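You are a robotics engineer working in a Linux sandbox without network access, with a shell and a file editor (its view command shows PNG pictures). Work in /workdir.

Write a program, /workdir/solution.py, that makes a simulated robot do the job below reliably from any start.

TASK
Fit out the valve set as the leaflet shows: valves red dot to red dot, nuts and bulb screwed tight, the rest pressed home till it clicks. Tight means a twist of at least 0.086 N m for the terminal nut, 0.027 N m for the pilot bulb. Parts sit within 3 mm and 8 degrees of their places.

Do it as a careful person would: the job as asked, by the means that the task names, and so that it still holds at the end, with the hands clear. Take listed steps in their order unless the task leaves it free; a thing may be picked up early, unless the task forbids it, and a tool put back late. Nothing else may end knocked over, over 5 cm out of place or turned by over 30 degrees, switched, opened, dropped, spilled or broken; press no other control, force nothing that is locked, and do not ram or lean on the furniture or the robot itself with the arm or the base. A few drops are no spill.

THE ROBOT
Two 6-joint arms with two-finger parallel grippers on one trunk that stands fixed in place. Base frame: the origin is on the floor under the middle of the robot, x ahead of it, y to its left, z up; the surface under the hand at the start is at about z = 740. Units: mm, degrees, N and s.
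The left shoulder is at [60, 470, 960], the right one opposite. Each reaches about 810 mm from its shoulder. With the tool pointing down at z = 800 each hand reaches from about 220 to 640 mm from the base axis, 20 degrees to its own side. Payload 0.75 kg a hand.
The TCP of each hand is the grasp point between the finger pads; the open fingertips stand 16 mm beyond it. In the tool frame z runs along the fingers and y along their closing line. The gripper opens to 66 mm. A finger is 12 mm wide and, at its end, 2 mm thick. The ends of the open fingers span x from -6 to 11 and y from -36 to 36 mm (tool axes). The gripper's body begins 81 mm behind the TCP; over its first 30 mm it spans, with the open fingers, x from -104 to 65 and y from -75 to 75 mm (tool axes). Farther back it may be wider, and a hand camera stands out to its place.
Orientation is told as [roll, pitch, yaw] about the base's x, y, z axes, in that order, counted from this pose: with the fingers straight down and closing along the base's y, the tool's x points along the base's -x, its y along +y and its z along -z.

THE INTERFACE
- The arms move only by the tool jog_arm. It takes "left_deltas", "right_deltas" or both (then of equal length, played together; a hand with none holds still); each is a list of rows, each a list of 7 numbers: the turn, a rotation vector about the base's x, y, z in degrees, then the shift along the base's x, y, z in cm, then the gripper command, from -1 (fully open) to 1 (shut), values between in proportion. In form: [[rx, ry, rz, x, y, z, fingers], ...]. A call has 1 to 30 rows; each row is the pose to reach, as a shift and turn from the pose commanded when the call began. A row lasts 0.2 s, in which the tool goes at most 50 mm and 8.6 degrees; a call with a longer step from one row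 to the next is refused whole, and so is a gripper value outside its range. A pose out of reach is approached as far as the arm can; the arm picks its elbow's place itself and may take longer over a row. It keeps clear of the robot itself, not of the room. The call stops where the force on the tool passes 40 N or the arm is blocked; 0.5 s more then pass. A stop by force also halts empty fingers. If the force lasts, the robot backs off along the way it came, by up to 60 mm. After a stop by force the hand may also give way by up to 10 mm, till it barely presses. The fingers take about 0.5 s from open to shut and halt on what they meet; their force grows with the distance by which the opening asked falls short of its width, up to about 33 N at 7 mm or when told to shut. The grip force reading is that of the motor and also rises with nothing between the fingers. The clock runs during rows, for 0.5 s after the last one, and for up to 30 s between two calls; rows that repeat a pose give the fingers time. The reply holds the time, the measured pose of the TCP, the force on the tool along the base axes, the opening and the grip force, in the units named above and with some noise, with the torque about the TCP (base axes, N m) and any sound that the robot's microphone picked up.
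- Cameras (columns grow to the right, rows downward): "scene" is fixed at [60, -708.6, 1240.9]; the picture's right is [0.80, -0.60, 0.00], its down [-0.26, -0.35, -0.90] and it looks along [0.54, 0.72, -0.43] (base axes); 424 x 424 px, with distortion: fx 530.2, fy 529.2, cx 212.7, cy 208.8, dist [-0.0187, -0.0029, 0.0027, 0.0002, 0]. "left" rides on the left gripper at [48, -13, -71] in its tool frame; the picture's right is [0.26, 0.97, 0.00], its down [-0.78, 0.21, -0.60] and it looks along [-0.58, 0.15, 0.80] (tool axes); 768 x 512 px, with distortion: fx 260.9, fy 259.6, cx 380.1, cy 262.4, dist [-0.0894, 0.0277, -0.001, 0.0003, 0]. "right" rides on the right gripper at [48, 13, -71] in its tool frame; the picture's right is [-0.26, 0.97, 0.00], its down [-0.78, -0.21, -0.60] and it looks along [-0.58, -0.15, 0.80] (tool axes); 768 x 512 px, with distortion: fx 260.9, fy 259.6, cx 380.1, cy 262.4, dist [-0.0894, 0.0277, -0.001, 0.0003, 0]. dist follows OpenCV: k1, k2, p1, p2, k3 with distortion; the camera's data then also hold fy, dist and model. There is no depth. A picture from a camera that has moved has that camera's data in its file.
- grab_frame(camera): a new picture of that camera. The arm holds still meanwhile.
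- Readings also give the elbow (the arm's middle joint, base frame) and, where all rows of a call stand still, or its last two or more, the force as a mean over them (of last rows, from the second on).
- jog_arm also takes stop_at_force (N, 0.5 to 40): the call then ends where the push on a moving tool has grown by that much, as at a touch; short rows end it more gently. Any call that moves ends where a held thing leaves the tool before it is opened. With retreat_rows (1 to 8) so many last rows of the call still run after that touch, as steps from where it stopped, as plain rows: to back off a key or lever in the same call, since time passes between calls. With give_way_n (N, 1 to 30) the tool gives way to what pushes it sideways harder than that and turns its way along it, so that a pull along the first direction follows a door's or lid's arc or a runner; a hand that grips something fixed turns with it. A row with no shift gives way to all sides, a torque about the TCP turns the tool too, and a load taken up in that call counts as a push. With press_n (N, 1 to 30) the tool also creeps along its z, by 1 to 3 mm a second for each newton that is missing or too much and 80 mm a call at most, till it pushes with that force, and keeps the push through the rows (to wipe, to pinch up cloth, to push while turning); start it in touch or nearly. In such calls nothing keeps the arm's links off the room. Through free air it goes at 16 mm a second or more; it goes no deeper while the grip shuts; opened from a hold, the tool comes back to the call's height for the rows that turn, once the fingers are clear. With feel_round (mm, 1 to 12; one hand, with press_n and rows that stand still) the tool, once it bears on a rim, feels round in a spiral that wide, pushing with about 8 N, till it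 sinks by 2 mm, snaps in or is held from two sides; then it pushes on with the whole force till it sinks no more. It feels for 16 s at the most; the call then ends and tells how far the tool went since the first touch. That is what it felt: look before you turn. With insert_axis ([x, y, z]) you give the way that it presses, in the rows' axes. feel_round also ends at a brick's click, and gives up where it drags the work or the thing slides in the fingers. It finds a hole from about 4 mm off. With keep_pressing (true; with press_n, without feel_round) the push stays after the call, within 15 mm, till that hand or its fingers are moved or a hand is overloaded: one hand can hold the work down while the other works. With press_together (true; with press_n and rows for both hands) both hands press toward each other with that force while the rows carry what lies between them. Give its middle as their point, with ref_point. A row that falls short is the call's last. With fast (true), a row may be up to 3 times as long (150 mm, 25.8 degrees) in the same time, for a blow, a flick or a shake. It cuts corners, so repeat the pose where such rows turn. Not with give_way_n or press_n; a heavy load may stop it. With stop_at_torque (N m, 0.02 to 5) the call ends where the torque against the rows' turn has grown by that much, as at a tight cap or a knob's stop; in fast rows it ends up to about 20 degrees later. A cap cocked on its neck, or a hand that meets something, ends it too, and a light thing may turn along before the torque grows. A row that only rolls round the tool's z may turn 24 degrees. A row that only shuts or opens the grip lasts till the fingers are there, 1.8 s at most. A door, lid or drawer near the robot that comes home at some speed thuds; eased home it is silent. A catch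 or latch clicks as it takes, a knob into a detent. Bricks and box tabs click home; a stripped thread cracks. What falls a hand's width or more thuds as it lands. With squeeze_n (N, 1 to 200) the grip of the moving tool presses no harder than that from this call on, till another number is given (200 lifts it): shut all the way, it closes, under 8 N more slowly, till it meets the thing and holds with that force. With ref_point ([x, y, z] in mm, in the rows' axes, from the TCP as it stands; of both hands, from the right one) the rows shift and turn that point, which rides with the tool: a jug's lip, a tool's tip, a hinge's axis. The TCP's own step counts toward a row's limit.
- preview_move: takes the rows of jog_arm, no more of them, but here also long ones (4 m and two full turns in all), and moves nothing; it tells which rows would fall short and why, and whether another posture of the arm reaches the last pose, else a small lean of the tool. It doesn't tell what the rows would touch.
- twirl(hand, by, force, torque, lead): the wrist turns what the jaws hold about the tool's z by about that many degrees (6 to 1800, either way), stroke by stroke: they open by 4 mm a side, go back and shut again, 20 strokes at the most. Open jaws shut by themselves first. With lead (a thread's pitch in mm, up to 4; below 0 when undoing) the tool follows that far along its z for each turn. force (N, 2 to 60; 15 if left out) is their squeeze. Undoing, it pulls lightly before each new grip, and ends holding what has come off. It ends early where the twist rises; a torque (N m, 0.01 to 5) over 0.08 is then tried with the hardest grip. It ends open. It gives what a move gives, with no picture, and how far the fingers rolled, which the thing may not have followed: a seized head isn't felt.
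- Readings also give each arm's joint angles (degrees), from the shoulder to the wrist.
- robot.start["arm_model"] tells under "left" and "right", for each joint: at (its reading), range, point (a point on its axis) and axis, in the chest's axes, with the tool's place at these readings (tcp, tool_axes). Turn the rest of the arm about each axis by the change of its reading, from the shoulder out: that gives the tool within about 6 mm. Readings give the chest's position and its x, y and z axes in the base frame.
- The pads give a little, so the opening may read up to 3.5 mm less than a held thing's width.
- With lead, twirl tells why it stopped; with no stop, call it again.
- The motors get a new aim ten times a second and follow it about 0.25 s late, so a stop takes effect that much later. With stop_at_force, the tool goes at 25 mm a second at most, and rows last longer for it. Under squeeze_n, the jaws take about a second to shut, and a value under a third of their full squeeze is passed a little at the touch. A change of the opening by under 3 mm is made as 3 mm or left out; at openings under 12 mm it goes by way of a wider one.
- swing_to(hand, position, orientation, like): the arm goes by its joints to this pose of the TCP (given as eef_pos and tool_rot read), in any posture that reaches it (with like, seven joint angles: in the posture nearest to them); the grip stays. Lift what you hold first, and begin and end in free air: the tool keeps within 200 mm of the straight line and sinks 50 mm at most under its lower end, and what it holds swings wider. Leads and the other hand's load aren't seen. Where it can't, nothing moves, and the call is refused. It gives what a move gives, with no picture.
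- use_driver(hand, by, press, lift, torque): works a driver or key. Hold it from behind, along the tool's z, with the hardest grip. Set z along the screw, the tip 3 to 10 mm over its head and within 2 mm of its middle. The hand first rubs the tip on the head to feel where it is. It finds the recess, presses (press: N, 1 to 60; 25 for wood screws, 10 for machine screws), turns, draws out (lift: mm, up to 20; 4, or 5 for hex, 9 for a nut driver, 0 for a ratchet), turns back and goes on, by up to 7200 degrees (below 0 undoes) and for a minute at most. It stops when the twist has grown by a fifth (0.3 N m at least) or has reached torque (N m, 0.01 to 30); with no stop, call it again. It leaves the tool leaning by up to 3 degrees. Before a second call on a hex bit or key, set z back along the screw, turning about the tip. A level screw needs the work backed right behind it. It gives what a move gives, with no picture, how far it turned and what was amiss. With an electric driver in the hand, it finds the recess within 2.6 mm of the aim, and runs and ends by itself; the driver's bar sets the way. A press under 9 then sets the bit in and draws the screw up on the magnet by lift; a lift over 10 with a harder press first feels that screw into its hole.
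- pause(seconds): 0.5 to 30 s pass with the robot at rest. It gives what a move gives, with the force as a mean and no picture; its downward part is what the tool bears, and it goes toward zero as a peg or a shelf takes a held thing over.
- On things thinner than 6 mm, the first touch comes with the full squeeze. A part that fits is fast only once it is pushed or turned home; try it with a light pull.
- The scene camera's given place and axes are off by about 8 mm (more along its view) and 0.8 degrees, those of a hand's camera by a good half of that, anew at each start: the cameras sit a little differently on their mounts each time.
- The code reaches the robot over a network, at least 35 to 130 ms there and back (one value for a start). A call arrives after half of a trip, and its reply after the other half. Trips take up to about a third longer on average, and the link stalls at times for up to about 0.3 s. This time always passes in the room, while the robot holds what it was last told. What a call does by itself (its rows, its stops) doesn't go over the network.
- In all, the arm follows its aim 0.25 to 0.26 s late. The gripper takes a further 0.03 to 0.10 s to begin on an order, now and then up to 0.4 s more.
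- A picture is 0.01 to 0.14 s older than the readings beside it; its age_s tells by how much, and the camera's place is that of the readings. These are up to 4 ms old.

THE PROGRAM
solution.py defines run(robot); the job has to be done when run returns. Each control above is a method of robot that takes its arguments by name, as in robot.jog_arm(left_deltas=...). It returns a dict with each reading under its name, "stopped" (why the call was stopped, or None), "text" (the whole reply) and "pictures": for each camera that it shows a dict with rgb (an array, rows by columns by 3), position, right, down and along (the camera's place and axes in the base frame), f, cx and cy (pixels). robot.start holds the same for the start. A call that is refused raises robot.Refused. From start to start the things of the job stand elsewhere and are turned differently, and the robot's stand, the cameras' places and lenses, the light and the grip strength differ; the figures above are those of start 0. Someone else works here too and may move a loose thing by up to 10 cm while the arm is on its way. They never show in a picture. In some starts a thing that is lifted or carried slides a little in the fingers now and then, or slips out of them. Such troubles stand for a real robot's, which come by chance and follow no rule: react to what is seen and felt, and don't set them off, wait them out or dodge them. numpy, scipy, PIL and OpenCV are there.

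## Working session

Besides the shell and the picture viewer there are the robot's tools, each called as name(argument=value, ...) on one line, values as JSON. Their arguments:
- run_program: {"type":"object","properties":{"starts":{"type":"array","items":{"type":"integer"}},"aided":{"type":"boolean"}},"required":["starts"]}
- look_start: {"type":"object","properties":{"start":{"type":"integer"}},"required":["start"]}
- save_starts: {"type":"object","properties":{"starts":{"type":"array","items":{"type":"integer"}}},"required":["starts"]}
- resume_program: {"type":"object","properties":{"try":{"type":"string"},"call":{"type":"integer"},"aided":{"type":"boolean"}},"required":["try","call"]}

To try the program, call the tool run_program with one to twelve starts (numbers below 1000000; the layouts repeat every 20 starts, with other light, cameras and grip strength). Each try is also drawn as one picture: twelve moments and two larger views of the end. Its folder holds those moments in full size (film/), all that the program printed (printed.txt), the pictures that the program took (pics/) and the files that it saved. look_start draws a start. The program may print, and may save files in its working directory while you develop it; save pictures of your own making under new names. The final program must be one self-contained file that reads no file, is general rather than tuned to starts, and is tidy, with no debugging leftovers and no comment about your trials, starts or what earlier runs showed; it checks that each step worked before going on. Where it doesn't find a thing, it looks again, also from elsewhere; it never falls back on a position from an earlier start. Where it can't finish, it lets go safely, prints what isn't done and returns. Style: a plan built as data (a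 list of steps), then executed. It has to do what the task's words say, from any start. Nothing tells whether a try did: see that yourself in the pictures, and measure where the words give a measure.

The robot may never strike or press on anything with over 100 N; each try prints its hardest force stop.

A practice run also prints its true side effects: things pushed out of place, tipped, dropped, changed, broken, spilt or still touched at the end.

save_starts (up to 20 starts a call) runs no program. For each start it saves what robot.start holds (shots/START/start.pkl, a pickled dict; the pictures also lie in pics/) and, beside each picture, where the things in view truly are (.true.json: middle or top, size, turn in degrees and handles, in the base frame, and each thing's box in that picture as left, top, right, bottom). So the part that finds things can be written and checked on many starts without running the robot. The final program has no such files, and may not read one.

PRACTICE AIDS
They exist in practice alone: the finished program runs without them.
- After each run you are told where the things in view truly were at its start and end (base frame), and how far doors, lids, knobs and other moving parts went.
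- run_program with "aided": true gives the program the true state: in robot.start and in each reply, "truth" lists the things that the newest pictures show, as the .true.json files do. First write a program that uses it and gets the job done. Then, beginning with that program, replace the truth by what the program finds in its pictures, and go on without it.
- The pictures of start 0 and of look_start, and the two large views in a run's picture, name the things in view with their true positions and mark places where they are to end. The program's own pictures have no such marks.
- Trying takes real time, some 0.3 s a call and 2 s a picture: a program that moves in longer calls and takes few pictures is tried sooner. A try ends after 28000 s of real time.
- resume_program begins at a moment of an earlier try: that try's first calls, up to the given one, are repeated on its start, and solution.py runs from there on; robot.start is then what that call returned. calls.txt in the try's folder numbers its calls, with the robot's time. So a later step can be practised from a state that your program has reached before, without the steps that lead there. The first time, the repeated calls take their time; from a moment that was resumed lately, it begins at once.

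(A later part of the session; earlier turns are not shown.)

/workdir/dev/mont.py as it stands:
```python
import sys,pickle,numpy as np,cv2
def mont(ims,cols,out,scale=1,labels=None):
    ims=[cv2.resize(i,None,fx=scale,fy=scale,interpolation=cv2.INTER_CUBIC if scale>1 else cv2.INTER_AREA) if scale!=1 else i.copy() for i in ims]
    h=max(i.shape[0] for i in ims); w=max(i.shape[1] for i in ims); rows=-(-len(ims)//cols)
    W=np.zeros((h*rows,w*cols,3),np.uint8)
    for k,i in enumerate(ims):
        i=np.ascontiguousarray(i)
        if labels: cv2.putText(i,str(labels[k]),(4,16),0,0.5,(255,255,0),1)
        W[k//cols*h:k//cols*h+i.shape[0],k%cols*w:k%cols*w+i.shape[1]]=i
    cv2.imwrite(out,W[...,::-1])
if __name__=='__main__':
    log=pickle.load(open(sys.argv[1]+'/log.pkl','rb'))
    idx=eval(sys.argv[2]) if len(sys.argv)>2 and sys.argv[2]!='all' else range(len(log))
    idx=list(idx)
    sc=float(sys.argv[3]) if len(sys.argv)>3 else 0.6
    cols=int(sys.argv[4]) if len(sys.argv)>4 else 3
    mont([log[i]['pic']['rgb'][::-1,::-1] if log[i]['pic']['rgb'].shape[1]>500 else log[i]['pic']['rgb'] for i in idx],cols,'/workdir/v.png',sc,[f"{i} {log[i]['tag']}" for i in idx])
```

```bash
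cd /workdir; cat src/00_head.py src/10_shape.py src/20_picture.py
```

```text
import itertools
from dataclasses import dataclass, field

import cv2
import numpy as np
from scipy.spatial import ConvexHull
from scipy.spatial.transform import Rotation

cv2.setNumThreads(1)

# ----------------------------------------------------------------------------------------
# Poses: 4 x 4 matrices in mm. A twist is (shift in mm, rotation vector in degrees).
# ----------------------------------------------------------------------------------------
RAD = np.pi / 180
UP = np.array([0.0, 0.0, 1.0])
TABLE = 740.0


def turn(vector):
    return cv2.Rodrigues(np.asarray(vector, float) * RAD)[0]


def turn_of(matrix):
    return Rotation.from_matrix(matrix).as_rotvec(degrees=True)


def rx(angle):
    return turn((angle, 0, 0))


def ry(angle):
    return turn((0, angle, 0))


def rz(angle):
    return turn((0, 0, angle))


def pose(place=(0, 0, 0), axes=None):
    result = np.eye(4)
    result[:3, 3] = place
    if axes is not None:
        result[:3, :3] = axes
    return result


def inverse(a):
    return pose(-a[:3, :3].T @ a[:3, 3], a[:3, :3].T)


def carry(a, points):
    return np.asarray(points) @ a[:3, :3].T + a[:3, 3]


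def twisted(a, twist):
    """The pose a, moved by a twist in its own axes."""
    return a @ pose(twist[:3], turn(twist[3:]))


def twist_between(a, b):
    step = inverse(a) @ b
    return np.r_[step[:3, 3], turn_of(step[:3, :3])]


def skew(v):
    return np.array([[0, -v[2], v[1]], [v[2], 0, -v[0]], [-v[1], v[0], 0]])


def adjoint(a):
    """Takes a twist in the frame a to the same motion told in a's parent frame."""
    axes = a[:3, :3]
    return np.block([[axes, skew(a[:3, 3]) @ axes * RAD], [np.zeros((3, 3)), axes]])


def shifted(a, shift):
    return pose(shift) @ a


def norm(v):
    return float(np.linalg.norm(v))


def unit(v):
    return v / np.maximum(np.linalg.norm(v, axis=-1, keepdims=True), 1e-9)


def wrap(angle, period=360.0):
    return (angle + period / 2) % period - period / 2


def heading(v):
    return np.arctan2(v[1], v[0]) / RAD


def angle_between(a, b):
    return np.arccos(np.clip(unit(a) @ unit(b), -1, 1)) / RAD


# ----------------------------------------------------------------------------------------
# Solid models: convex blocks and cones, with points along the edges that a camera can see
# ----------------------------------------------------------------------------------------
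FACES = 14


class Shape:
    def __init__(self):
        self.blocks, self.cones, self.edges, self.flanks, self.solids = [], [], [], [], []

    def _solid(self, middle, radius, colour):
        self.solids.append(np.r_[middle, radius, colour])
        return len(self.solids) - 1

    def _edge(self, points, tangents, owner, normals=0.0):
        """An edge that is given the normals of its two faces shows only where it is the outline."""
        count = len(points)
        self.edges.append(np.c_[points, np.broadcast_to(tangents, (count, 3)), np.full(count, owner),
                                np.arange(count), np.broadcast_to(normals, (count, 6))])

    def line(self, a, b, owner, gap=2.0, trim=0.0):
        a, b = np.asarray(a, float), np.asarray(b, float)
        length = norm(b - a)
        count = max(1, int((length - 2 * trim) / gap + 0.37))
        along = trim + (np.arange(count) + 0.5) / count * (length - 2 * trim)
        self._edge(a + np.outer(along, unit(b - a)), (b - a) / length * gap, owner)

    def hull(self, corners, colour):
        corners = np.asarray(corners, float)
        planes = ConvexHull(corners).equations
        planes = planes[np.sort(np.unique(planes.round(4) + 0.0, axis=0, return_index=True)[1])][:FACES]
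        middle = (corners.min(0) + corners.max(0)) / 2
        owner = self._solid(middle, np.linalg.norm(corners - middle, axis=1).max(), colour)
        self.blocks.append((owner, np.r_[planes, np.repeat(planes[:1], FACES - len(planes), 0)]))
        return owner

    def box(self, x, y, z, colour, rounded=0.0, gap=2.0, frame=None, foot=True):
        """A box between the given limits; its upright edges may be rounded."""
        frame = np.eye(4) if frame is None else frame
        ring = [(x[0], y[0]), (x[1], y[0]), (x[1], y[1]), (x[0], y[1])]
        owner = self.hull(carry(frame, [(*c, h) for c in ring for h in z]), colour)
        for a, b in zip(ring, ring[1:] + ring[:1]):
            for h in (z if foot else z[1:]):
                self.line(*carry(frame, [(*a, h), (*b, h)]), owner, gap, rounded + 0.3)
            if not rounded and z[1] - z[0] > 2.5:
                self.line(*carry(frame, [(*a, z[0]), (*a, z[1])]), owner, gap, 0.3)
        return self

    def lathe(self, frame, profile, colour, rims=None, gap=1.6, outline=True):
        """A body turned about the frame's z from (radius, height) pairs; rims lists its sharp edges."""
        frame = pose((*frame, 0)) if len(frame) == 2 else frame
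        axis, owners = frame[:3, 2], []
        for (r0, z0), (r1, z1) in zip(profile, profile[1:]):
            if z1 - z0 > 1e-6:
                foot = frame[:3, 3] + axis * z0
                owner = self._solid(foot + axis * (z1 - z0) / 2, np.hypot(max(r0, r1), (z1 - z0) / 2), colour)
                self.cones.append(np.r_[owner, foot, axis, z1 - z0, r0, r1])
                length = np.hypot(z1 - z0, r1 - r0)
                count = int(length / gap + 0.37) if outline and z1 - z0 > 0.9 else 0
                self.flanks += [(len(self.cones) - 1, (k + 0.5) / count, side, gap / length, k)
                                for k in range(count) for side in (-1, 1)]
            owners.append(len(self.solids) - 1 if z1 - z0 > 1e-6 else None)
        slopes = np.diff([(0, profile[0][1]), *profile, (0, profile[-1][1])], axis=0)
        for k, (radius, height) in enumerate(profile):
            owner = next(o for o in (owners[k - 1] if k else None, *owners[k:k + 1]) if o is not None)
            count = max(8, int(2 * np.pi * radius / gap + 0.37))
            a = (np.arange(count) + 0.5) * 2 * np.pi / count
            points = np.c_[radius * np.cos(a), radius * np.sin(a), np.full(count, height)]
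            tangents = np.c_[-np.sin(a), np.cos(a), 0 * a] * 2 * np.pi * radius / count
            normals = np.hstack([np.c_[dz * np.cos(a), dz * np.sin(a), 0 * a - dr] @ frame[:3, :3].T
                                 for dr, dz in slopes[k:k + 2]])
            if rims is None or k in rims:
                self._edge(carry(frame, points), tangents @ frame[:3, :3].T, owner)
            elif outline:
                self._edge(carry(frame, points), tangents @ frame[:3, :3].T, owner, normals)
        return self

    def disc(self, frame, radius, height, colour):
        return self.lathe(frame, [(radius, height - 0.3), (radius, height + 0.05)], colour, [1], outline=False)

    def done(self):
        self.solids = np.array(self.solids)
        self.block_ids = np.array([b[0] for b in self.blocks], int)
        self.blocks = np.array([b[1] for b in self.blocks]).reshape(-1, FACES, 4)
        self.cones = np.array(self.cones).reshape(-1, 10)
        self.edges = np.concatenate(self.edges + [np.zeros((0, 14))])
        self.flanks = np.array(self.flanks).reshape(-1, 5)
        return self

    @staticmethod
    def joined(placed, edges=True):
        """One shape out of (shape, pose) pairs; starts tells where each one's solids begin."""
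        whole, solids, cones = Shape(), 0, 0
        whole.block_ids, whole.starts = [], []
        for shape, at in placed:
            axes = at[:3, :3].T
            normals = shape.blocks[..., :3] @ axes
            whole.solids.append(np.c_[carry(at, shape.solids[:, :3]), shape.solids[:, 3:]])
            whole.blocks.append(np.concatenate([normals, (shape.blocks[..., 3] - normals @ at[:3, 3])[..., None]], 2))
            whole.block_ids.append(shape.block_ids + solids)
            whole.cones.append(np.c_[shape.cones[:, 0] + solids, carry(at, shape.cones[:, 1:4]),
                                     shape.cones[:, 4:7] @ axes, shape.cones[:, 7:]])
            rows = shape.edges if edges else shape.edges[:0]
            whole.edges.append(np.c_[carry(at, rows[:, :3]), rows[:, 3:6] @ axes, rows[:, 6] + solids, rows[:, 7],
                                     rows[:, 8:11] @ axes, rows[:, 11:] @ axes])
            whole.flanks.append(shape.flanks + [cones, 0, 0, 0, 0])
            whole.starts.append(solids)
            solids, cones = solids + len(shape.solids), cones + len(shape.cones)
        for name in ('solids', 'blocks', 'block_ids', 'cones', 'edges', 'flanks'):
            setattr(whole, name, np.concatenate(getattr(whole, name)))
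        return whole

    def contour(self, eye):
        """Rows of (point, tangent, solid, count along the edge): sharp edges and outlines seen from eye."""
        cone, (_, part, side, step, count) = self.cones[self.flanks[:, 0].astype(int)], self.flanks.T
        foot, axis, height, r0, r1 = cone[:, 1:4], cone[:, 4:7], cone[:, 7], cone[:, 8], cone[:, 9]
        rise = ((eye - foot) * axis).sum(1)
        across = eye - foot - rise[:, None] * axis
        cos = (r0 + (r1 - r0) / height * rise) / np.maximum(np.linalg.norm(across, axis=1), 1e-6)
        out = unit(across)
        out = out * cos[:, None] + np.cross(axis, out) * (side * np.sqrt(np.clip(1 - cos ** 2, 0, 1)))[:, None]
        slope = axis * height[:, None] + out * (r1 - r0)[:, None]
        tangent = slope * (step * (abs(cos) < 1))[:, None]
        edges, toward = self.edges[:, :8].copy(), eye - self.edges[:, :3]
        edges[(self.edges[:, 8:11] * toward).sum(1) * (self.edges[:, 11:] * toward).sum(1) > 0, 3:6] = 0
        return np.r_[edges, np.c_[foot + out * r0[:, None] + slope * part[:, None], tangent, cone[:, 0], count]]


class Sight:
    """Shapes placed in a camera's frame, for casting rays from the camera."""

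    def __init__(self, placed):
        whole = Shape.joined(placed, edges=False)
        self.first = whole.starts + [len(whole.solids)]
        self.solids, self.cones = whole.solids.astype('f4'), whole.cones[:, 1:]
        self.blocks = (whole.blocks * [1, 1, 1, -1]).astype('f4')
        self.rows = np.zeros(len(self.solids), int)
        self.rows[whole.block_ids] = np.arange(len(self.blocks))
        self.rows[whole.cones[:, 0].astype(int)] = -1 - np.arange(len(self.cones))

    def _hit_blocks(self, rays, planes):
        rate = np.einsum('nkj,nj->nk', planes[..., :3], rays)
        reach = planes[..., 3] / np.where(abs(rate) < 1e-7, 1e-7, rate)
        entry = np.where(rate <= -1e-7, reach, -1e6)
        face = entry.argmax(1)
        pick = np.arange(len(rays))
        near, far = entry[pick, face], np.where(rate > -1e-7, reach, 1e6).min(1)
        return np.where((near < far) & (near > 0), near, np.inf), planes[pick, face, :3]

    def _hit_cones(self, rays, cones):
        foot, axis, height, r0, r1 = cones[:, :3], cones[:, 3:6], cones[:, 6], cones[:, 7], cones[:, 8]
        rate, base, k = (rays * axis).sum(1), (foot * axis).sum(1), (r1 - r0) / height
        rate = np.where(abs(rate) < 1e-7, 1e-7, rate)
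        a = 1 - (1 + k * k) * rate ** 2
        a = np.where(abs(a) < 1e-9, 1e-9, a)
        b = -(rays * foot).sum(1) + rate * base - (r0 - k * base) * k * rate
        c = (foot * foot).sum(1) - base ** 2 - (r0 - k * base) ** 2
        square = b * b - a * c
        root = np.sqrt(np.maximum(square, 0))
        t = np.array([(-b - root) / a, (-b + root) / a, base / rate, (base + height) / rate])
        z = t[:2] * rate - base
        good = np.r_[(square > 0) & (z >= 0) & (z <= height), a * t[2:] ** 2 + 2 * b * t[2:] + c <= 0]
        t = np.where(good & (t > 0), t, np.inf)
        face, near = t.argmin(0), t.min(0)
        out = rays * np.minimum(near, 1e4)[:, None] - foot
        out = unit(unit(out - (out * axis).sum(1)[:, None] * axis) - k[:, None] * axis)
        return near, np.where((face < 2)[:, None], out, axis * (2 * face - 5)[:, None])

    def cast(self, rays):
        """For each unit ray: the distance to the first solid, its number (or -1) and its normal there."""
        rays = rays.astype('f4')
        middle, radius = self.solids[:, :3], self.solids[:, 3]
        clear = (middle ** 2).sum(1) - radius ** 2
        ray, solid = np.nonzero(rays @ middle.T > np.where(clear > 0, np.sqrt(abs(clear)), -1e6).astype('f4'))
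        row = self.rows[solid]
        block = row >= 0
        reach, normal = np.empty(len(ray)), np.empty((len(ray), 3))
        reach[block], normal[block] = self._hit_blocks(rays[ray[block]], self.blocks[row[block]])
        reach[~block], normal[~block] = self._hit_cones(rays[ray[~block]], self.cones[-1 - row[~block]])
        order = np.nonzero(np.isfinite(reach))[0]
        order = order[np.argsort(-reach[order])]
        distance, which, facing = np.full(len(rays), np.inf), np.full(len(rays), -1), np.zeros((len(rays), 3))
        distance[ray[order]], which[ray[order]], facing[ray[order]] = reach[order], solid[order], normal[order]
        return distance, which, facing

    def colours(self, which, facing, up):
        """The colours to be expected, lit from above; a bench of middle tone lies behind all."""
        lit = self.solids[which, 4:7] * (0.62 + 0.38 * np.clip(facing @ up, -0.4, 1))[:, None]
        return np.where((which >= 0)[:, None], lit, BENCH[:3])


# ----------------------------------------------------------------------------------------
# Pictures, and fitting a shape's pose to the edges in a picture
# ----------------------------------------------------------------------------------------
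class Picture:
    def __init__(self, data):
        self.rgb = np.ascontiguousarray(data['rgb'])
        self.image = cv2.GaussianBlur(self.rgb.astype('f4'), (0, 0), 0.6)
        self.focus = np.array([data['f'], data.get('fy', data['f'])], float)
        self.centre = np.array([data['cx'], data['cy']], float)
        self.lens = np.array(data.get('dist', np.zeros(5)), float)
        self.size = np.array(self.rgb.shape[1::-1])
        u, _, v = np.linalg.svd(np.array([data['right'], data['down'], data['along']], float).T)
        self.told = pose(data['position'], u @ v)
        self._maps = None

    def project(self, points):
        depth = np.maximum(points[..., 2], 1e-3)
        x, y = np.clip(points[..., 0] / depth, -9, 9), np.clip(points[..., 1] / depth, -9, 9)
        k1, k2, p1, p2, k3 = self.lens
        r = x * x + y * y
        near = np.minimum(r, 5)
        scale = 1 + near * (k1 + near * (k2 + near * k3))
        bent = np.stack([x * scale + 2 * p1 * x * y + p2 * (r + 2 * x * x),
                         y * scale + 2 * p2 * x * y + p1 * (r + 2 * y * y)], -1)
        return bent * self.focus + self.centre

    def rays(self, pixels):
        matrix = np.array([[self.focus[0], 0, self.centre[0]], [0, self.focus[1], self.centre[1]], [0, 0, 1]])
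        flat = cv2.undistortPointsIter(np.array(pixels, float).reshape(-1, 1, 2), matrix, self.lens,
                                       None, None, (cv2.TERM_CRITERIA_COUNT, 12, 0))[:, 0]
        return unit(np.c_[flat, np.ones(len(flat))])

    def shows(self, pixels, margin=4):
        return ((pixels > margin) & (pixels < self.size - 1 - margin)).all(-1)

    def sample(self, pixels):
        pixels = pixels.astype('f4')
        return cv2.remap(self.image, pixels[..., 0], pixels[..., 1], cv2.INTER_LINEAR,
                         borderMode=cv2.BORDER_REPLICATE)

    def edge_maps(self):
        """At half size, for 8 directions: how clear an edge across that direction is, spread out a little."""
        if self._maps is None:
            small = cv2.resize(self.image, None, fx=0.5, fy=0.5, interpolation=cv2.INTER_AREA)
            small = np.log(small + 25)
            gx, gy = (cv2.Sobel(small, cv2.CV_32F, *d, scale=0.25) for d in ((1, 0), (0, 1)))
            xx, yy, xy = (cv2.transform(g, np.ones((1, 3), 'f4')) for g in (gx * gx, gy * gy, gx * gy))
            power = xx + yy + 1e-9
            strength = power / (power + 0.05)
            maps = []
            for a in np.arange(8) * np.pi / 8:
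                c, s = float(np.cos(a)), float(np.sin(a))
                fitting = np.square(np.square((xx * (c * c) + yy * (s * s) + xy * (2 * c * s)) / power))
                clear = cv2.GaussianBlur(cv2.dilate(strength * fitting, np.ones((2, 2), 'u1')), (0, 0), 0.9)
                maps.append(clear - cv2.blur(clear, (15, 15)) * 0.8)
            self._maps = np.array(maps)
        return self._maps


class Outline:
    """The edge points of a shape that the camera should see, with the colours expected on both sides."""

    def __init__(self, picture, shape, at, others, up, spacing=4.0, margin=4):
        self.picture, self.at = picture, at
        rows = shape.contour(inverse(at)[:3, 3])
        points, tangents = carry(at, rows[:, :3]), rows[:, 3:6] @ at[:3, :3].T
        pixels = picture.project(points)
        along = (picture.project(points + 0.05 * tangents) - pixels) * 20
        step = np.linalg.norm(along, axis=1)
        steep = np.linalg.norm(np.cross(unit(tangents), unit(points)), axis=1) > 0.2
        stride = np.clip(np.round(spacing / np.maximum(step, 1e-3)), 1, 9)
        index = np.nonzero((points[:, 2] > 10) & picture.shows(pixels, margin) & steep
                           & (rows[:, 7] % stride == stride // 2))[0]
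        points, tangents, count = points[index], tangents[index], len(index)
        distance = np.linalg.norm(points, axis=1)
        aside = unit(np.cross(points, tangents)) * (1.3 * distance / picture.focus[0])[:, None]
        sight = Sight([(shape, at)] + others)
        reach, which, facing = sight.cast(unit(np.r_[points - aside, points + aside]))
        colours = sight.colours(which, facing, up).reshape(2, count, 3)
        steady = np.where(which >= 0, sight.solids[which, 7], BENCH[3]).reshape(2, count).min(0)
        reach, which, facing = reach.reshape(2, count), which.reshape(2, count), facing.reshape(2, count, 3)
        own = (which >= 0) & (which < sight.first[1])
        slack = 1.0 + 0.03 * distance
        touching = own & (abs(reach - distance) < np.where(which == rows[index, 6], 3 * slack, slack))
        covered = ~own & (reach < distance - slack)
        crease = (facing[0] * facing[1]).sum(1) < 0.85
        jump = abs(np.minimum(reach[0], 1e4) - np.minimum(reach[1], 1e4)) > 3 * slack
        differ = abs(colours[0] - colours[1]).max(1) > 12
        keep = touching.any(0) & ~covered.any(0) & (crease | jump | differ)
        self.index = index[keep]
        self.points, self.pixels, self.owner = rows[self.index, :3], pixels[self.index], rows[self.index, 6]
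        normal = unit(along[self.index][:, ::-1] * [-1, 1])
        toward = picture.project(points[keep] + aside[keep]) - self.pixels
        self.normal = normal * np.sign((normal * toward).sum(1))[:, None]
        self.colours = colours[:, keep]
        change = (self.colours[1] - self.colours[0]) / (self.colours.mean((0, 2))[:, None] + 25)
        self.change = unit(change)
        contrast = np.linalg.norm(change, axis=1)
        self.sure = np.clip((contrast - 0.25) / 0.35, 0, 1) * steady[keep]
        self.weight = np.clip(0.35 + contrast, 0, 1)
        self.count = len(self.index)

    def motion(self):
        """How each point's pixel moves with a twist of the shape: count x 2 x 6."""
        points = carry(self.at, self.points)
        moves = [np.broadcast_to(axis, points.shape) for axis in self.at[:3, :3].T]
        moves += [np.cross(axis, points - self.at[:3, 3]) * RAD for axis in self.at[:3, :3].T]
        moved = self.picture.project(points + 0.01 * np.array(moves))
        return ((moved - self.pixels) * 100).transpose(1, 2, 0)

    def edges(self, span):
        """Along each normal, within span pixels: the places of the edges found and their clearness."""
        offsets = np.arange(-span - 2, span + 3)
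        line = self.pixels[:, None] + offsets[None, :, None] * self.normal[:, None]
        side = (self.normal[:, ::-1] * [-1, 1])[:, None]
        profile = (self.picture.sample(line + 0.8 * side) + self.picture.sample(line - 0.8 * side)) / 2
        change = profile[:, 2:] - profile[:, :-2]
        size = np.linalg.norm(change, axis=2)
        agreeing = np.maximum(np.einsum('nkj,nj->nk', change, self.change), 0)
        value = self.sure[:, None] * agreeing + (1 - self.sure[:, None]) * size
        before, here, after = value[:, :-2], value[:, 1:-1], value[:, 2:]
        peak = (here > before) & (here >= after)
        place = offsets[2:-2] + 0.5 * (before - after) / np.minimum(before - 2 * here + after, -1e-6) * peak
        relative = here / (profile[:, 2:-2].mean(2) + 25)
        return place, peak * relative ** 2 / (relative ** 2 + 0.16 ** 2) * np.minimum(1, 0.7 + 0.6 * relative)


@dataclass
class Fit:
    at: np.ndarray
    information: np.ndarray
    support: float
    count: int
    score: float
    outline: Outline = None
    found: np.ndarray = None
    trust: np.ndarray = None


def search(picture, shape, at, spread, others, up, tries=500, keep=3, seed=0):
    """Coarse search round a pose; the columns of spread are twists of one standard deviation."""
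    outline = Outline(picture, shape, at, others, up, spacing=6.0)
    if outline.count < 12:
        return [at]
    random = np.random.default_rng(seed)
    use = np.sort(random.permutation(outline.count)[:260])
    maps = picture.edge_maps()
    motion = (outline.motion()[use] @ spread / 2).astype('f4')
    start = (outline.pixels[use] / 2 + 0.75).astype('f4')
    plane = np.round(np.arctan2(*outline.normal[use].T[::-1]) / np.pi * 8).astype(int) % 8
    weight = (outline.weight[use] / outline.weight[use].sum()).astype('f4')
    height, width = maps.shape[1:]

    def merit(steps):
        steps = steps.astype('f4')
        x = np.clip(start[:, 0] + steps @ motion[:, 0].T, 0, width - 1).astype(int)
        y = np.clip(start[:, 1] + steps @ motion[:, 1].T, 0, height - 1).astype(int)
        return maps.ravel()[(plane * height + y) * width + x] @ weight - 0.004 * (steps ** 2).sum(1)

    rates, basis = np.linalg.eigh(np.einsum('nij,nik->jk', motion, motion) / len(use))
    rates = np.sqrt(np.maximum(rates, 1e-9))
    steps = random.normal(size=(2 * tries, len(rates))) * np.where(np.arange(len(rates)) >= len(rates) - 2, 1.3, 0.6)
    steps = np.r_[steps @ basis.T, np.zeros((1, len(rates)))]
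    values = merit(steps)
    for pixels, parents in ((1.8, 24), (1.3, 16), (0.9, 12), (0.6, 8)):
        best, order = [], np.argsort(-values)[:tries // 2]
        spots = steps[order] @ basis * rates
        free = np.ones(len(order), bool)
        while free.any() and len(best) < parents:
            k = free.argmax()
            best.append(order[k])
            free &= np.linalg.norm(spots - spots[k], axis=1) > 1.6
        brood = random.normal(size=(len(best), tries // 2 // len(best), len(rates))) * np.minimum(pixels / rates, 0.7)
        brood[:, 0] = 0
        steps = steps[best][:, None] + brood @ basis.T
        values = merit(steps.reshape(-1, len(rates)))
        winners = values.reshape(len(best), -1).argmax(1)
        steps, values = steps[np.arange(len(best)), winners], values.reshape(len(best), -1).max(1)
    order = np.argsort(-values)[:keep]
    return [twisted(at, spread @ steps[k]) for k in order if values[k] > 0.8 * values.max() or k == order[0]]


def refine(picture, shape, at, prior, spread, others, up, rounds=((6, 2.5), (3, 1.0))):
    """Pulls a pose onto the edges; it is held toward prior by spread, and moves only within spread."""
    fit = Fit(at, np.zeros((6, 6)), 0.0, 0, 0.0)
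    for span, width in rounds:
        outline = Outline(picture, shape, at, others, up)
        if outline.count < 8:
            return Fit(at, np.zeros((6, 6)), 0.0, outline.count, 0.0)
        place, clear = outline.edges(span)
        full = np.einsum('ni,nij->nj', outline.normal, outline.motion())
        slope = full @ spread
        before = np.linalg.lstsq(spread, twist_between(prior, at), rcond=None)[0]
        step, rows = np.zeros(spread.shape[1]), np.arange(outline.count)
        share = min(1.0, (40 / outline.count) ** 0.6)
        for sigma in np.geomspace(width, 0.8, 6):
            likely = clear * np.exp(-0.5 * ((place - (slope @ step)[:, None]) / sigma) ** 2)
            best = likely.argmax(1)
            found, value = place[rows, best], likely[rows, best]
            trust = outline.weight * value * value / (likely.sum(1) + 0.08)
            weight = trust * share / (0.5 * sigma) ** 2
            step = np.linalg.solve((slope.T * weight) @ slope + np.eye(len(step)), (slope.T * weight) @ found - before)
        at = twisted(at, spread @ step)
        support = float(value @ outline.weight / outline.weight.sum())
        score = float((value - 0.2) @ outline.weight) * share - 0.25 * float((before + step) @ (before + step))
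        fit = Fit(at, (full.T * weight) @ full, support, outline.count, score, outline, found, trust)
    return fit


def locate(picture, shape, prior, spread, others, up, tries=500, seed=0):
    starts = search(picture, shape, prior, spread, others, up, tries, seed=seed)
    fits = [refine(picture, shape, at, prior, spread, others, up, ((6, 2.5),)) for at in starts]
    return refine(picture, shape, max(fits, key=lambda f: f.score).at, prior, spread, others, up, ((3, 1.2),))
```

```bash
cd /workdir; cat dev/models.py dev/lib.py dev/kin.py dev/x_base.py
```

```text
# parametric models for bundle adjustment
BENCH = (155, 120, 92, 0.5)
MAROON=(78,46,43,.6); WALNUT=(75,40,28,.6); BLACK=(38,37,39,.8); NICKEL=(185,180,175,.8); RED=(215,60,55,1); BRASS=(200,150,55,.7); CHINA=(205,195,185,1)
HOLE=(12,12,12,1); BEECH=(198,148,98,1); IVORY=(205,190,165,1); COPPER=(175,80,42,.8); ORANGE=(215,100,50,1); OPAL=(220,208,200,1); MIRROR=(130,110,90,0)
CASE=dict(top=48,tx=145.18,ty=90.61,vz=61.04,vp=72,vy=60.33,vw=19.1,vd0=-22.54,vd1=19.69,vex=8.01,vey0=2.29,vey1=13.23,vey2=-4.7,ver=4.03,doty=-15.47,dotr=2.89,cx0=-120.07,cx1=-74.02,cx2=-28.01,cx3=78.01,cy=1.82,cy3=2,cz=60.99,cz3=60.84,cw=8.14,cl=17.06,cw3=8.08,cl3=17.11,ce=8.98,ce3=9.02,cer=4.05,kx=25.96,kp=16.48,ky=1.95,kw=3.02,ki=6.56,ko=9.31,kz=58.06,kb=51.69,bx=124.1,by=2.1,br0=11.13,bz0=50.65,br=8.49,bz=60.81,sx0=-115.18,sx1=-57.09,sx2=-4.03,sx3=33.97,sy0=-58.16,sy=-60.07,wr0=8.06,wr=8.04,wz=49.89,sr=2.91,sz=69.49,sz2=61.86,srt=2.06,px0=80.13,px1=126.12,py=-60.03,pr=8.01,pz=59.56,tr=2.42,tz=70.87,scx=139.94,scy=84.44,scr=2.61,plz=8,bdx=147,bdy=92,bdz=45,plx=154,ply=99)
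def case_shape(p):
    g=type('o',(),p); s=Shape()
    s.box((-g.plx,g.plx),(-g.ply,g.ply),(0,g.plz),WALNUT,gap=12,rounded=3)
    s.hull([(x*g.bdx,y*g.bdy,z) for x in(-1,1) for y in(-1,1) for z in(g.plz,g.bdz)],WALNUT)
    s.box((-g.tx,g.tx),(-g.ty,g.ty),(g.bdz,g.top),MAROON,gap=6,rounded=3,foot=False)
    for x in(-1,1):
        for y in(-1,1): s.disc((x*g.scx,y*g.scy),g.scr,g.top+.5,NICKEL)
    for k in range(4):
        x=(k-1.5)*g.vp
        s.box((x-g.vw,x+g.vw),(g.vy+g.vd0,g.vy+g.vd1),(g.top,g.vz),BLACK,rounded=3,gap=3)
        for dx,dy in((-g.vex,g.vey0),(g.vex,g.vey0),(0,g.vey1),(0,g.vey2)): s.disc((x+dx,58+dy),g.ver,g.vz,NICKEL)
        s.disc((x,58+g.doty),g.dotr,g.vz,RED)
    for x,y,z,w,l,e in[(x,g.cy,g.cz,g.cw,g.cl,g.ce) for x in(g.cx0,g.cx1,g.cx2)]+[(g.cx3,g.cy3,g.cz3,g.cw3,g.cl3,g.ce3)]:
        s.box((x-w,x+w),(y-l,y+l),(g.top,z),BLACK,rounded=2,gap=3)
        for d in(-e,e): s.disc((x,y+d),g.cer,z,NICKEL)
    for x in(g.kx-g.kp,g.kx+g.kp):
        X=(x-g.kw,x+g.kw)
        s.box(X,(g.ky-g.ki,g.ky+g.ki),(g.top,g.kb),BRASS)
        s.box(X,(g.ky-g.ko,g.ky-g.ki),(g.top,g.kz),BRASS); s.box(X,(g.ky+g.ki,g.ky+g.ko),(g.top,g.kz),BRASS)
    s.lathe((g.bx,g.by),[(g.br0,g.top),(g.br0,g.bz0)],CHINA).lathe((g.bx,g.by),[(g.br,g.bz0),(g.br,g.bz)],BRASS)
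    for x,y,r,z in((g.sx0,g.sy0,g.wr0,g.sz),(g.sx1,g.sy0,g.wr0,g.sz),(g.sx2,g.sy,g.wr,g.sz2),(g.sx3,g.sy,g.wr,g.sz2)):
        s.lathe((x,y),[(r,g.top),(r,g.wz)],NICKEL,[1]).lathe((x,y),[(g.sr,g.wz),(g.sr,z-2),(g.srt,z)],BRASS,[0,2])
    for x in(g.px0,g.px1):
        s.lathe((x,g.py),[(g.pr,g.top),(g.pr,g.pz)],BRASS).lathe((x,g.py),[(g.tr,g.pz),(g.tr,g.tz-1),(g.tr-.8,g.tz)],BRASS,[2])
    return s.done()

CHARCOAL=(28,27,30,1)
JAW=dict(xa=7.93,za=16.45,xb=-1.98,zb=16.57,y0=0.02,s=10.05,t=1.8,xk=18.64,zk=-38,xf=-29.44,xko=19.72,yko=28.7,zko=-44,xc=16.26,zc=-49.04,rc=10.49,yo=26.19)
def jaws_shape(p,w):
    g=type('o',(),p); s=Shape()
    for side in(-1,1):
        I=lambda x,z:(x,side*(w/2+g.y0+g.s/100*(16-z)),z)
        O=lambda x,y,z:(x,side*(w/2+y),z)
        A,B,K,F=I(g.xa,g.za),I(g.xb,g.zb),I(g.xk,g.zk),I(g.xf,-59)
        Ao,Ko=O(g.xa,g.t,g.za),O(g.xko,g.yko,g.zko)
        o=s.hull([A,B,K,F,I(g.xk,-59),Ao,O(g.xb,g.t,g.zb),Ko,O(g.xf,25,-59),O(g.xko,25,-59)],CHARCOAL)
        s.line(B,np.array(B)+.85*(np.array(F)-B),o,1.,1.5); s.line(Ao,np.array(Ao)+.85*(np.array(Ko)-Ao),o,1.,1.5); s.line(A,B,o,1.,1.); s.line(A,np.array(A)+.8*(np.array(K)-A),o,2.,1.)
        s.lathe(pose((g.xc,side*w/2,g.zc),rx(-90*side)),[(g.rc,7.5),(g.rc,g.yo)],CHARCOAL,[1],gap=.7,outline=False)
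        s.hull([O(x,y,z) for x,z in((-17,-59),(21,-59),(21,-75),(-17,-75)) for y in(8,26)],CHARCOAL)
    return s.done()

PART=dict(wr=24.1,wz0=1.5,wr1=14,wz1=5.04,wh0=14.43,wh1=14.08,wz2=17,wr3=12.44,wz3=20,kr=10.35,kr1=10.36,kz1=14.08,kr2=8.03,kz2=17.33,nr=9.34,nh=2.66,nz=11.15,br=8.38,bz0=17.21,bz1=23.17,bd=9.86,bcr=5.01,cw=8.07,cl=17.14,cz0=11,cz1=44.65,cb0=35,cb1=36.6,cpr=2,rr=6.18,rcr=5.81,rl=21.14,rcl=13.9,sr=8.13,sh=2.73,st=1.5,sw=6.25,sx0=10,sx1=10.01,sz=8.5)
def wheel_shape(p):
    g=type('o',(),p); return Shape().lathe((0,0),[(g.wr,0),(g.wr,g.wz0),(g.wr1,g.wz1),(g.wh0,g.wz1),(g.wh1,g.wz2),(g.wr3,g.wz3)],BLACK,[0,5]).done()
def knob_shape(p):
    g=type('o',(),p); return Shape().lathe((0,0),[(g.kr,0),(g.kr1,g.kz1),(g.kr2,g.kz2)],IVORY,[0,1,2]).done()
def nut_shape(p):
    g=type('o',(),p); return Shape().lathe((0,0),[(g.nr,0),(g.nr,g.nz)],BRASS).disc((0,0),g.nh,g.nz,HOLE).done()
def bulb_shape(p):
    g=type('o',(),p); s=Shape().lathe((0,0),[(g.bcr,0),(g.bcr,g.bz0)],BRASS,[0])
    return s.lathe((0,0),[(g.br,g.bz0)]+[(g.br*np.cos(a),g.bz1+g.bd*np.sin(a)) for a in np.radians([0,20,40,60,80])],OPAL,[0]).done()
def condenser_shape(p):
    g=type('o',(),p); s=Shape()
    s.box((-g.cw,g.cw),(-g.cl,g.cl),(g.cz0,g.cz1),IVORY,rounded=2).box((-g.cw-.1,g.cw+.1),(-g.cl-.1,g.cl+.1),(g.cb0,g.cb1),BLACK,rounded=2)
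    for y in(-9,9): s.lathe((0,y),[(g.cpr,0),(g.cpr,g.cz0)],NICKEL,[0])
    return s.done()
def resistor_shape(p):
    g=type('o',(),p); f=pose((0,0,6),ry(90)); s=Shape()
    return s.lathe(f,[(g.rr,-g.rcl),(g.rr,g.rcl)],ORANGE,[]).lathe(f,[(g.rcr,-g.rl),(g.rcr,-g.rcl)],NICKEL).lathe(f,[(g.rcr,g.rcl),(g.rcr,g.rl)],NICKEL).done()
def strap_shape(p):
    g=type('o',(),p); s=Shape()
    s.box((-g.sx1,g.sx1),(-g.sw,g.sw),(g.sz-g.st,g.sz),COPPER)
    for d in(-1,1):
        s.lathe((23*d,0),[(g.sr,0),(g.sr,g.st)],COPPER).disc((23*d,0),g.sh,g.st,(90,65,45,.3))
        s.box(sorted((d*g.sx0,d*20)),(-g.sw,g.sw),(0,g.st),COPPER)
        o=s.hull([(d*x,y,z) for x,z in((g.sx0,g.st),(g.sx0-g.st,0),(g.sx1,g.sz),(g.sx1-g.st,g.sz-g.st)) for y in(-g.sw,g.sw)],COPPER)
        for y in(-g.sw,g.sw): s.line((d*g.sx0,y,g.st),(d*g.sx1,y,g.sz),o)
    return s.done()
BOARD=dict(x0=-59.79,x1=60.02,y0=-121.71,y1=127.28,wy=95,ky=-59.03,ny=-100,wx=30,kx=29.95,nx=29.99,sx=-26.04,sy=-19.03,szz=16,rx=-25.83,ry=30.55,cx=32.16,cy=31.17,czz=10,bx=34.04,by=-19.06,bzz=8,colr=11.09,colz=17.43,stw=12.22,sti=3.2,stl=23.05,stz=21,ssx0=9.16,ssx1=18.79,ssy=11.83,ssz=19,rw=9.04,rwl=19.45,rwz=10.21)
def board_only(p):
    g=type('o',(),p); s=Shape().box((g.x0,g.x1),(g.y0,g.y1),(0,8),BEECH,gap=4)
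    s.lathe((g.bx,g.by),[(g.colr,8),(g.colr,g.colz)],BEECH,[1])
    for d in(-1,1):
        s.box(sorted((g.cx+d*g.sti,g.cx+d*g.stw)),(g.cy-g.stl,g.cy+g.stl),(8,g.stz),BEECH,gap=4)
        for e in(-1,1): s.box(sorted((g.sx+d*g.ssx0,g.sx+d*g.ssx1)),sorted((g.sy+e*7.2,g.sy+e*g.ssy)),(8,g.ssz),BEECH,gap=4,foot=False)
        s.box((g.rx-g.rwl,g.rx+g.rwl),sorted((g.ry+d*5,g.ry+d*g.rw)),(8,g.rwz),BEECH,gap=4,foot=False)
    return s.done()
def board_shape(p):
    g=type('o',(),p); pl=[(board_only(p),pose())]
    for f,x,y in((wheel_shape,g.wx,g.wy),(knob_shape,g.kx,g.ky),(nut_shape,g.nx,g.ny)):
        S=f(p); pl+=[(S,pose((d*x,y,8))) for d in(-1,1)]
    pl+=[(strap_shape(p),pose((g.sx,g.sy,g.szz))),(resistor_shape(p),pose((g.rx,g.ry,8))),(condenser_shape(p),pose((g.cx,g.cy,g.czz))),(bulb_shape(p),pose((g.bx,g.by,g.bzz)))]
    return Shape.joined(pl)

GLASS_BLUE=(70,90,170,.8); FOOT=(50,42,38,.8); GREEN=(50,115,65,1); YELLOW=(185,155,55,1); CRIMSON=(150,45,45,1)
VALVE=dict(pz=12,pr=1.8,vbr=14.45,vbz=35.97,vr0=13.38,vr1=14.54,vz1=43.6,vr2=18.93,vz2=56.15,vr3=19.95,vz3=69.18,vr4=15.26,vz4=79.37,vr5=10.84,vz5=83.53,dy=-10.47,dz=83.51,dt=23.52,dr=2.77,bdz=23.12,bdr=2.74,or_=24.76,oz=51.59,ow=6.58,oi=13.33,fw=7.01,fl=15.42,fz0=11.49,fz1=29.1,opr=2)
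def valve_shape(p,colour=MIRROR):
    g=type('o',(),p); s=Shape()
    s.lathe((0,0),[(g.vbr,g.pz),(g.vbr,g.vbz)],MIRROR)
    s.lathe((0,0),[(g.vr0,g.vbz),(g.vr1,g.vz1),(g.vr2,g.vz2),(g.vr3,g.vz3),(g.vr4,g.vz4),(g.vr5,g.vz5)],colour,[])
    s.lathe((0,0),[(2,g.vz5),(1,87)],colour,[],outline=False)
    s.disc(pose((0,g.dy,g.dz),rx(g.dt)),g.dr,.3,RED).disc(pose((0,-g.vbr,g.bdz),rx(90)),g.bdr,.1,RED)
    for xy in((-8,0),(8,0),(0,11),(0,-7)): s.lathe(xy,[(g.pr,0),(g.pr,g.pz)],NICKEL,[0])
    return s.done()
def coil_shape(p,colour):
    g=type('o',(),p); s=Shape(); f=pose((0,0,g.oz),ry(90))
    s.lathe(f,[(g.or_,-g.ow),(g.or_,g.ow)],colour).lathe(f,[(g.oi,-g.ow-.1),(g.oi,g.ow+.1)],FOOT,outline=False)
    s.box((-g.fw,g.fw),(-g.fl,g.fl),(g.fz0,g.fz1),FOOT,rounded=0)
    for y in(-9,9): s.lathe((0,y),[(g.opr,0),(g.opr,g.fz0)],NICKEL,[0])
    return s.done()
RACK=dict(a0=-63.06,a1=-39.32,b0=-27.3,b1=13.96,c0=35.71,c1=56.85,ry0=-124.92,ry1=125.18,rz=18.4,vx=25,vzz=8,ox=-33.15,ozz=8,oy=0.02,op=75.08)
def rack_only(p):
    g=type('o',(),p); s=Shape()
    s.box((g.a0,g.c1),(g.ry0,g.ry1),(0,8),BEECH,gap=6)
    for x in((g.a0,g.a1),(g.b0,g.b1),(g.c0,g.c1)): s.box(x,(g.ry0,g.ry1),(8,g.rz),BEECH,gap=4,foot=False)
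    return s.done()
def rack_shape(p):
    g=type('o',(),p); V=valve_shape(p); pl=[(rack_only(p),pose())]
    pl+=[(V,pose((g.vx,y,g.vzz))) for y in(-96,-32,96)]+[(valve_shape(p,GLASS_BLUE),pose((g.vx,32,g.vzz)))]
    pl+=[(coil_shape(p,c),pose((g.ox,g.oy+k*g.op,g.ozz))) for k,c in((-1,GREEN),(0,YELLOW),(1,CRIMSON))]
    return Shape.joined(pl)
import glob,pickle,sys,os,time,json
os.chdir('/workdir'); sys.path.insert(0,'/workdir/dev')
for _f in sorted(glob.glob('src/[0-2]*.py'))+['dev/models.py']: exec(compile(open(_f).read(),_f,'exec'))
from mont import mont
np.set_printoptions(precision=2,suppress=True,linewidth=200)
def draw(pic,items,scale=2,crop=None,gamma=.75,flip=True):
    im=cv2.resize((((pic.rgb/255.)**gamma)*255).astype('u1'),None,fx=scale,fy=scale,interpolation=cv2.INTER_CUBIC)
    for o,col in items:
        if isinstance(o,Fit):
            if o.outline is None: continue
            px=pic.project(carry(o.at,o.outline.points)); tr=o.trust; nn=o.outline.normal
        else: px=o.pixels; tr=np.ones(len(px)); nn=o.normal
        for p,t,n in zip(px,tr,nn):
            a=((p+.5)*scale-.5); d=n[::-1]*[-1,1]*.6*scale
            cv2.line(im,tuple(((a-d)*16).astype(int)),tuple(((a+d)*16).astype(int)),col if t>.15 else (255,0,255),1,cv2.LINE_AA,4)
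    if flip: im=im[::-1,::-1]
    if crop: x,y,w,h=[int(c*scale) for c in crop]; im=im[y:y+h,x:x+w]
    return np.ascontiguousarray(im)
def grid(rgb,crop=(0,0,768,512),scale=2,step=50,gamma=.5):
    x,y,w,h=crop
    im=cv2.resize((((rgb[y:y+h,x:x+w]/255.)**gamma)*255).astype('u1'),None,fx=scale,fy=scale,interpolation=cv2.INTER_CUBIC)
    for a in range(0,800,step):
        cv2.putText(im,str(a),(int((a-x+.5)*scale)-10,10),0,.38,(255,255,0)); cv2.putText(im,str(a),(0,int((a-y+.5)*scale)+4),0,.38,(255,255,0))
        for b in range(0,600,step): cv2.circle(im,(int((a-x+.5)*scale),int((b-y+.5)*scale)),1,(0,255,255),-1)
    return im
import numpy as np
from scipy.spatial.transform import Rotation as Rot
np.set_printoptions(precision=2,suppress=True,linewidth=200)
DOWN=np.diag([-1.,1,-1])
def rpy2R(r): return Rot.from_euler('xyz',r,degrees=True).as_matrix()@DOWN
def Rz(a):
    c,s=np.cos(np.radians(a)),np.sin(np.radians(a)); return np.array([[c,-s,0],[s,c,0],[0,0,1.]])
def Ry(a):
    c,s=np.cos(np.radians(a)),np.sin(np.radians(a)); return np.array([[c,0,s],[0,1.,0],[-s,0,c]])
def Rx(a):
    c,s=np.cos(np.radians(a)),np.sin(np.radians(a)); return np.array([[1.,0,0],[0,c,-s],[0,s,c]])
SH={'left':np.array([60,470,960.]),'right':np.array([60,-470,960.])}
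SG={'left':np.array([-1,1,1,-1,1,-1.]),'right':np.ones(6)}
L1=np.hypot(59.55,300); A1=np.degrees(np.arctan2(59.55,300)); L2=300.; L3=199.75
def q6(r,side): return np.array(r[side+'_joint angles'])[[0,1,3,4,5,6]]*SG[side]
def fk(side,q,full=False):
    R1=Rz(q[0]); R2=R1@Ry(q[1]); e=SH[side]+R2@[59.55,0,300]
    R3=R2@Ry(q[2]); w=e+R3[:,2]*L2; R4=R3@Rz(q[3]); R5=R4@Ry(q[4]); R=R5@Rz(q[5])
    p=w+R[:,2]*L3
    if not full: return p,R
    ax=np.array([R1[:,2],R1[:,1],R1[:,1],R3[:,2],R4[:,1],R[:,2]]); o=np.array([SH[side],SH[side],e,w,w,w])
    return p,R,ax,o
def ik(side,p,R,near):
    w=p-L3*R[:,2]-SH[side]; d=np.linalg.norm(w)
    q1=np.degrees(np.arctan2(w[1],w[0])); phi=np.degrees(np.arctan2(np.hypot(w[0],w[1]),w[2]))
    a=np.degrees(np.arccos(np.clip((L1**2+d*d-L2**2)/(2*L1*d),-1,1))); b=np.degrees(np.arccos(np.clip((d*d-L1**2-L2**2)/(2*L1*L2),-1,1)))
    q2=phi-a-A1; q3=b+A1
    M=(Rz(q1)@Ry(q2+q3)).T@R
    q5=np.degrees(np.arccos(np.clip(M[2,2],-1,1))); q4=np.degrees(np.arctan2(M[1,2],M[0,2])); q6=np.degrees(np.arctan2(M[2,1],-M[2,0]))
    best=None
    for c in ([q4,q5,q6],[q4+180,-q5,q6+180]):
        q=np.array([q1,q2,q3]+c); q=near+(q-near+180)%360-180
        if best is None or np.abs(q-near).sum()<np.abs(best-near).sum(): best=q
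    return best
import numpy as np, json, cv2, pickle, os, time
from scipy.spatial.transform import Rotation as Rot
np.set_printoptions(precision=2,suppress=True,linewidth=200)
DOWN=np.diag([-1.,1,-1])
def rpy2R(r): return Rot.from_euler('xyz',r,degrees=True).as_matrix()@DOWN
def R2rpy(R): return Rot.from_matrix(R@DOWN).as_euler('xyz',degrees=True)
def Rz(a): return Rot.from_euler('z',a,degrees=True).as_matrix()
def Ry(a): return Rot.from_euler('y',a,degrees=True).as_matrix()
def Rx(a): return Rot.from_euler('x',a,degrees=True).as_matrix()
SH={'left':np.array([60,470,960.]),'right':np.array([60,-470,960.])}
def reach(side,p,R): return np.linalg.norm(p-199.75*R[:,2]-SH[side])
def lean(az,tilt,yaw=None):
    yaw=az if yaw is None else yaw
    return Rz(az)@Ry(-tilt)@Rz(yaw-az)@DOWN
def azim(side,p): return np.degrees(np.arctan2(p[1]-SH[side][1],p[0]-SH[side][0]))
LOG=[]
class Arm:
    def __init__(s,robot,side):
        s.robot=robot; s.side=side; s.last=robot.start
        s.p=np.array(robot.start[side+'_eef_pos']); s.R=rpy2R(robot.start[side+'_tool_rot']); s.g=-1.; s.quiet=False
    def meas(s):
        return np.array(s.last[s.side+'_eef_pos']), rpy2R(s.last[s.side+'_tool_rot'])
    def note(s,r,tag=''):
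        s.last=r
        k=s.side
        p,R=s.meas()
        extra=[l for l in r['text'].split('\n') if not l.startswith(('left_','right_','time','chest','left joints','right joints','truth'))]
        if not s.quiet: print(tag,'t',r['time'],'cmd',s.p.round(1),'err',(p-s.p).round(1),Rot.from_matrix(R@s.R.T).as_rotvec(degrees=True).round(1),'F',r[k+'_ft_force'],'T',r[k+'_wrist_torque'],'w',r[k+'_grip_width'],r[k+'_grasp_force'],'q',r[k+'_joint angles'],r['stopped'],extra)
    def go(s,p,R=None,g=None,step=30,hold=0,**kw):
        p=np.array(p,float); R=s.R if R is None else R
        if reach(s.side,p,R)>602: print('OUT OF REACH',p,reach(s.side,p,R)); return None
        if g is not None: s.g=g
        rv=Rot.from_matrix(R@s.R.T).as_rotvec(degrees=True); d=p-s.p
        n=int(max(1,np.ceil(np.linalg.norm(d)/step),np.ceil(np.linalg.norm(rv)/7)))
        n=min(n,30-hold)
        rows=[]
        for i in range(1,n+1):
            Ri=Rot.from_rotvec(rv*i/n,degrees=True).as_matrix()@s.R
            w0=s.p-199.75*s.R[:,2]; w1=p-199.75*R[:,2]
            pi=s.p+d*i/n
            w=pi-199.75*Ri[:,2]-SH[s.side]; L=np.linalg.norm(w)
            if L>602: pi=pi-w*(1-602/L)
            rows.append(list(rv*i/n)+list((pi-s.p)/10)+[s.g])
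        rows+= [rows[-1]]*hold
        r=s.robot.jog_arm(**{s.side+'_deltas':[[float(x) for x in q] for q in rows]},**kw)
        s.p=p; s.R=R
        s.note(r,'go')
        return r
    def snap(s,tag,cam=None):
        r=s.robot.grab_frame(camera=cam or s.side)
        pic=r['pictures'][cam or s.side]
        LOG.append(dict(tag=tag,pic=pic,read={k:v for k,v in s.last.items() if k!='pictures'},reply={k:v for k,v in r.items() if k!='pictures'},cmd=(s.p.copy(),s.R.copy()),side=s.side,cam=cam or s.side))
        return r
def dump():
    pickle.dump(LOG,open('log.pkl','wb'))
```

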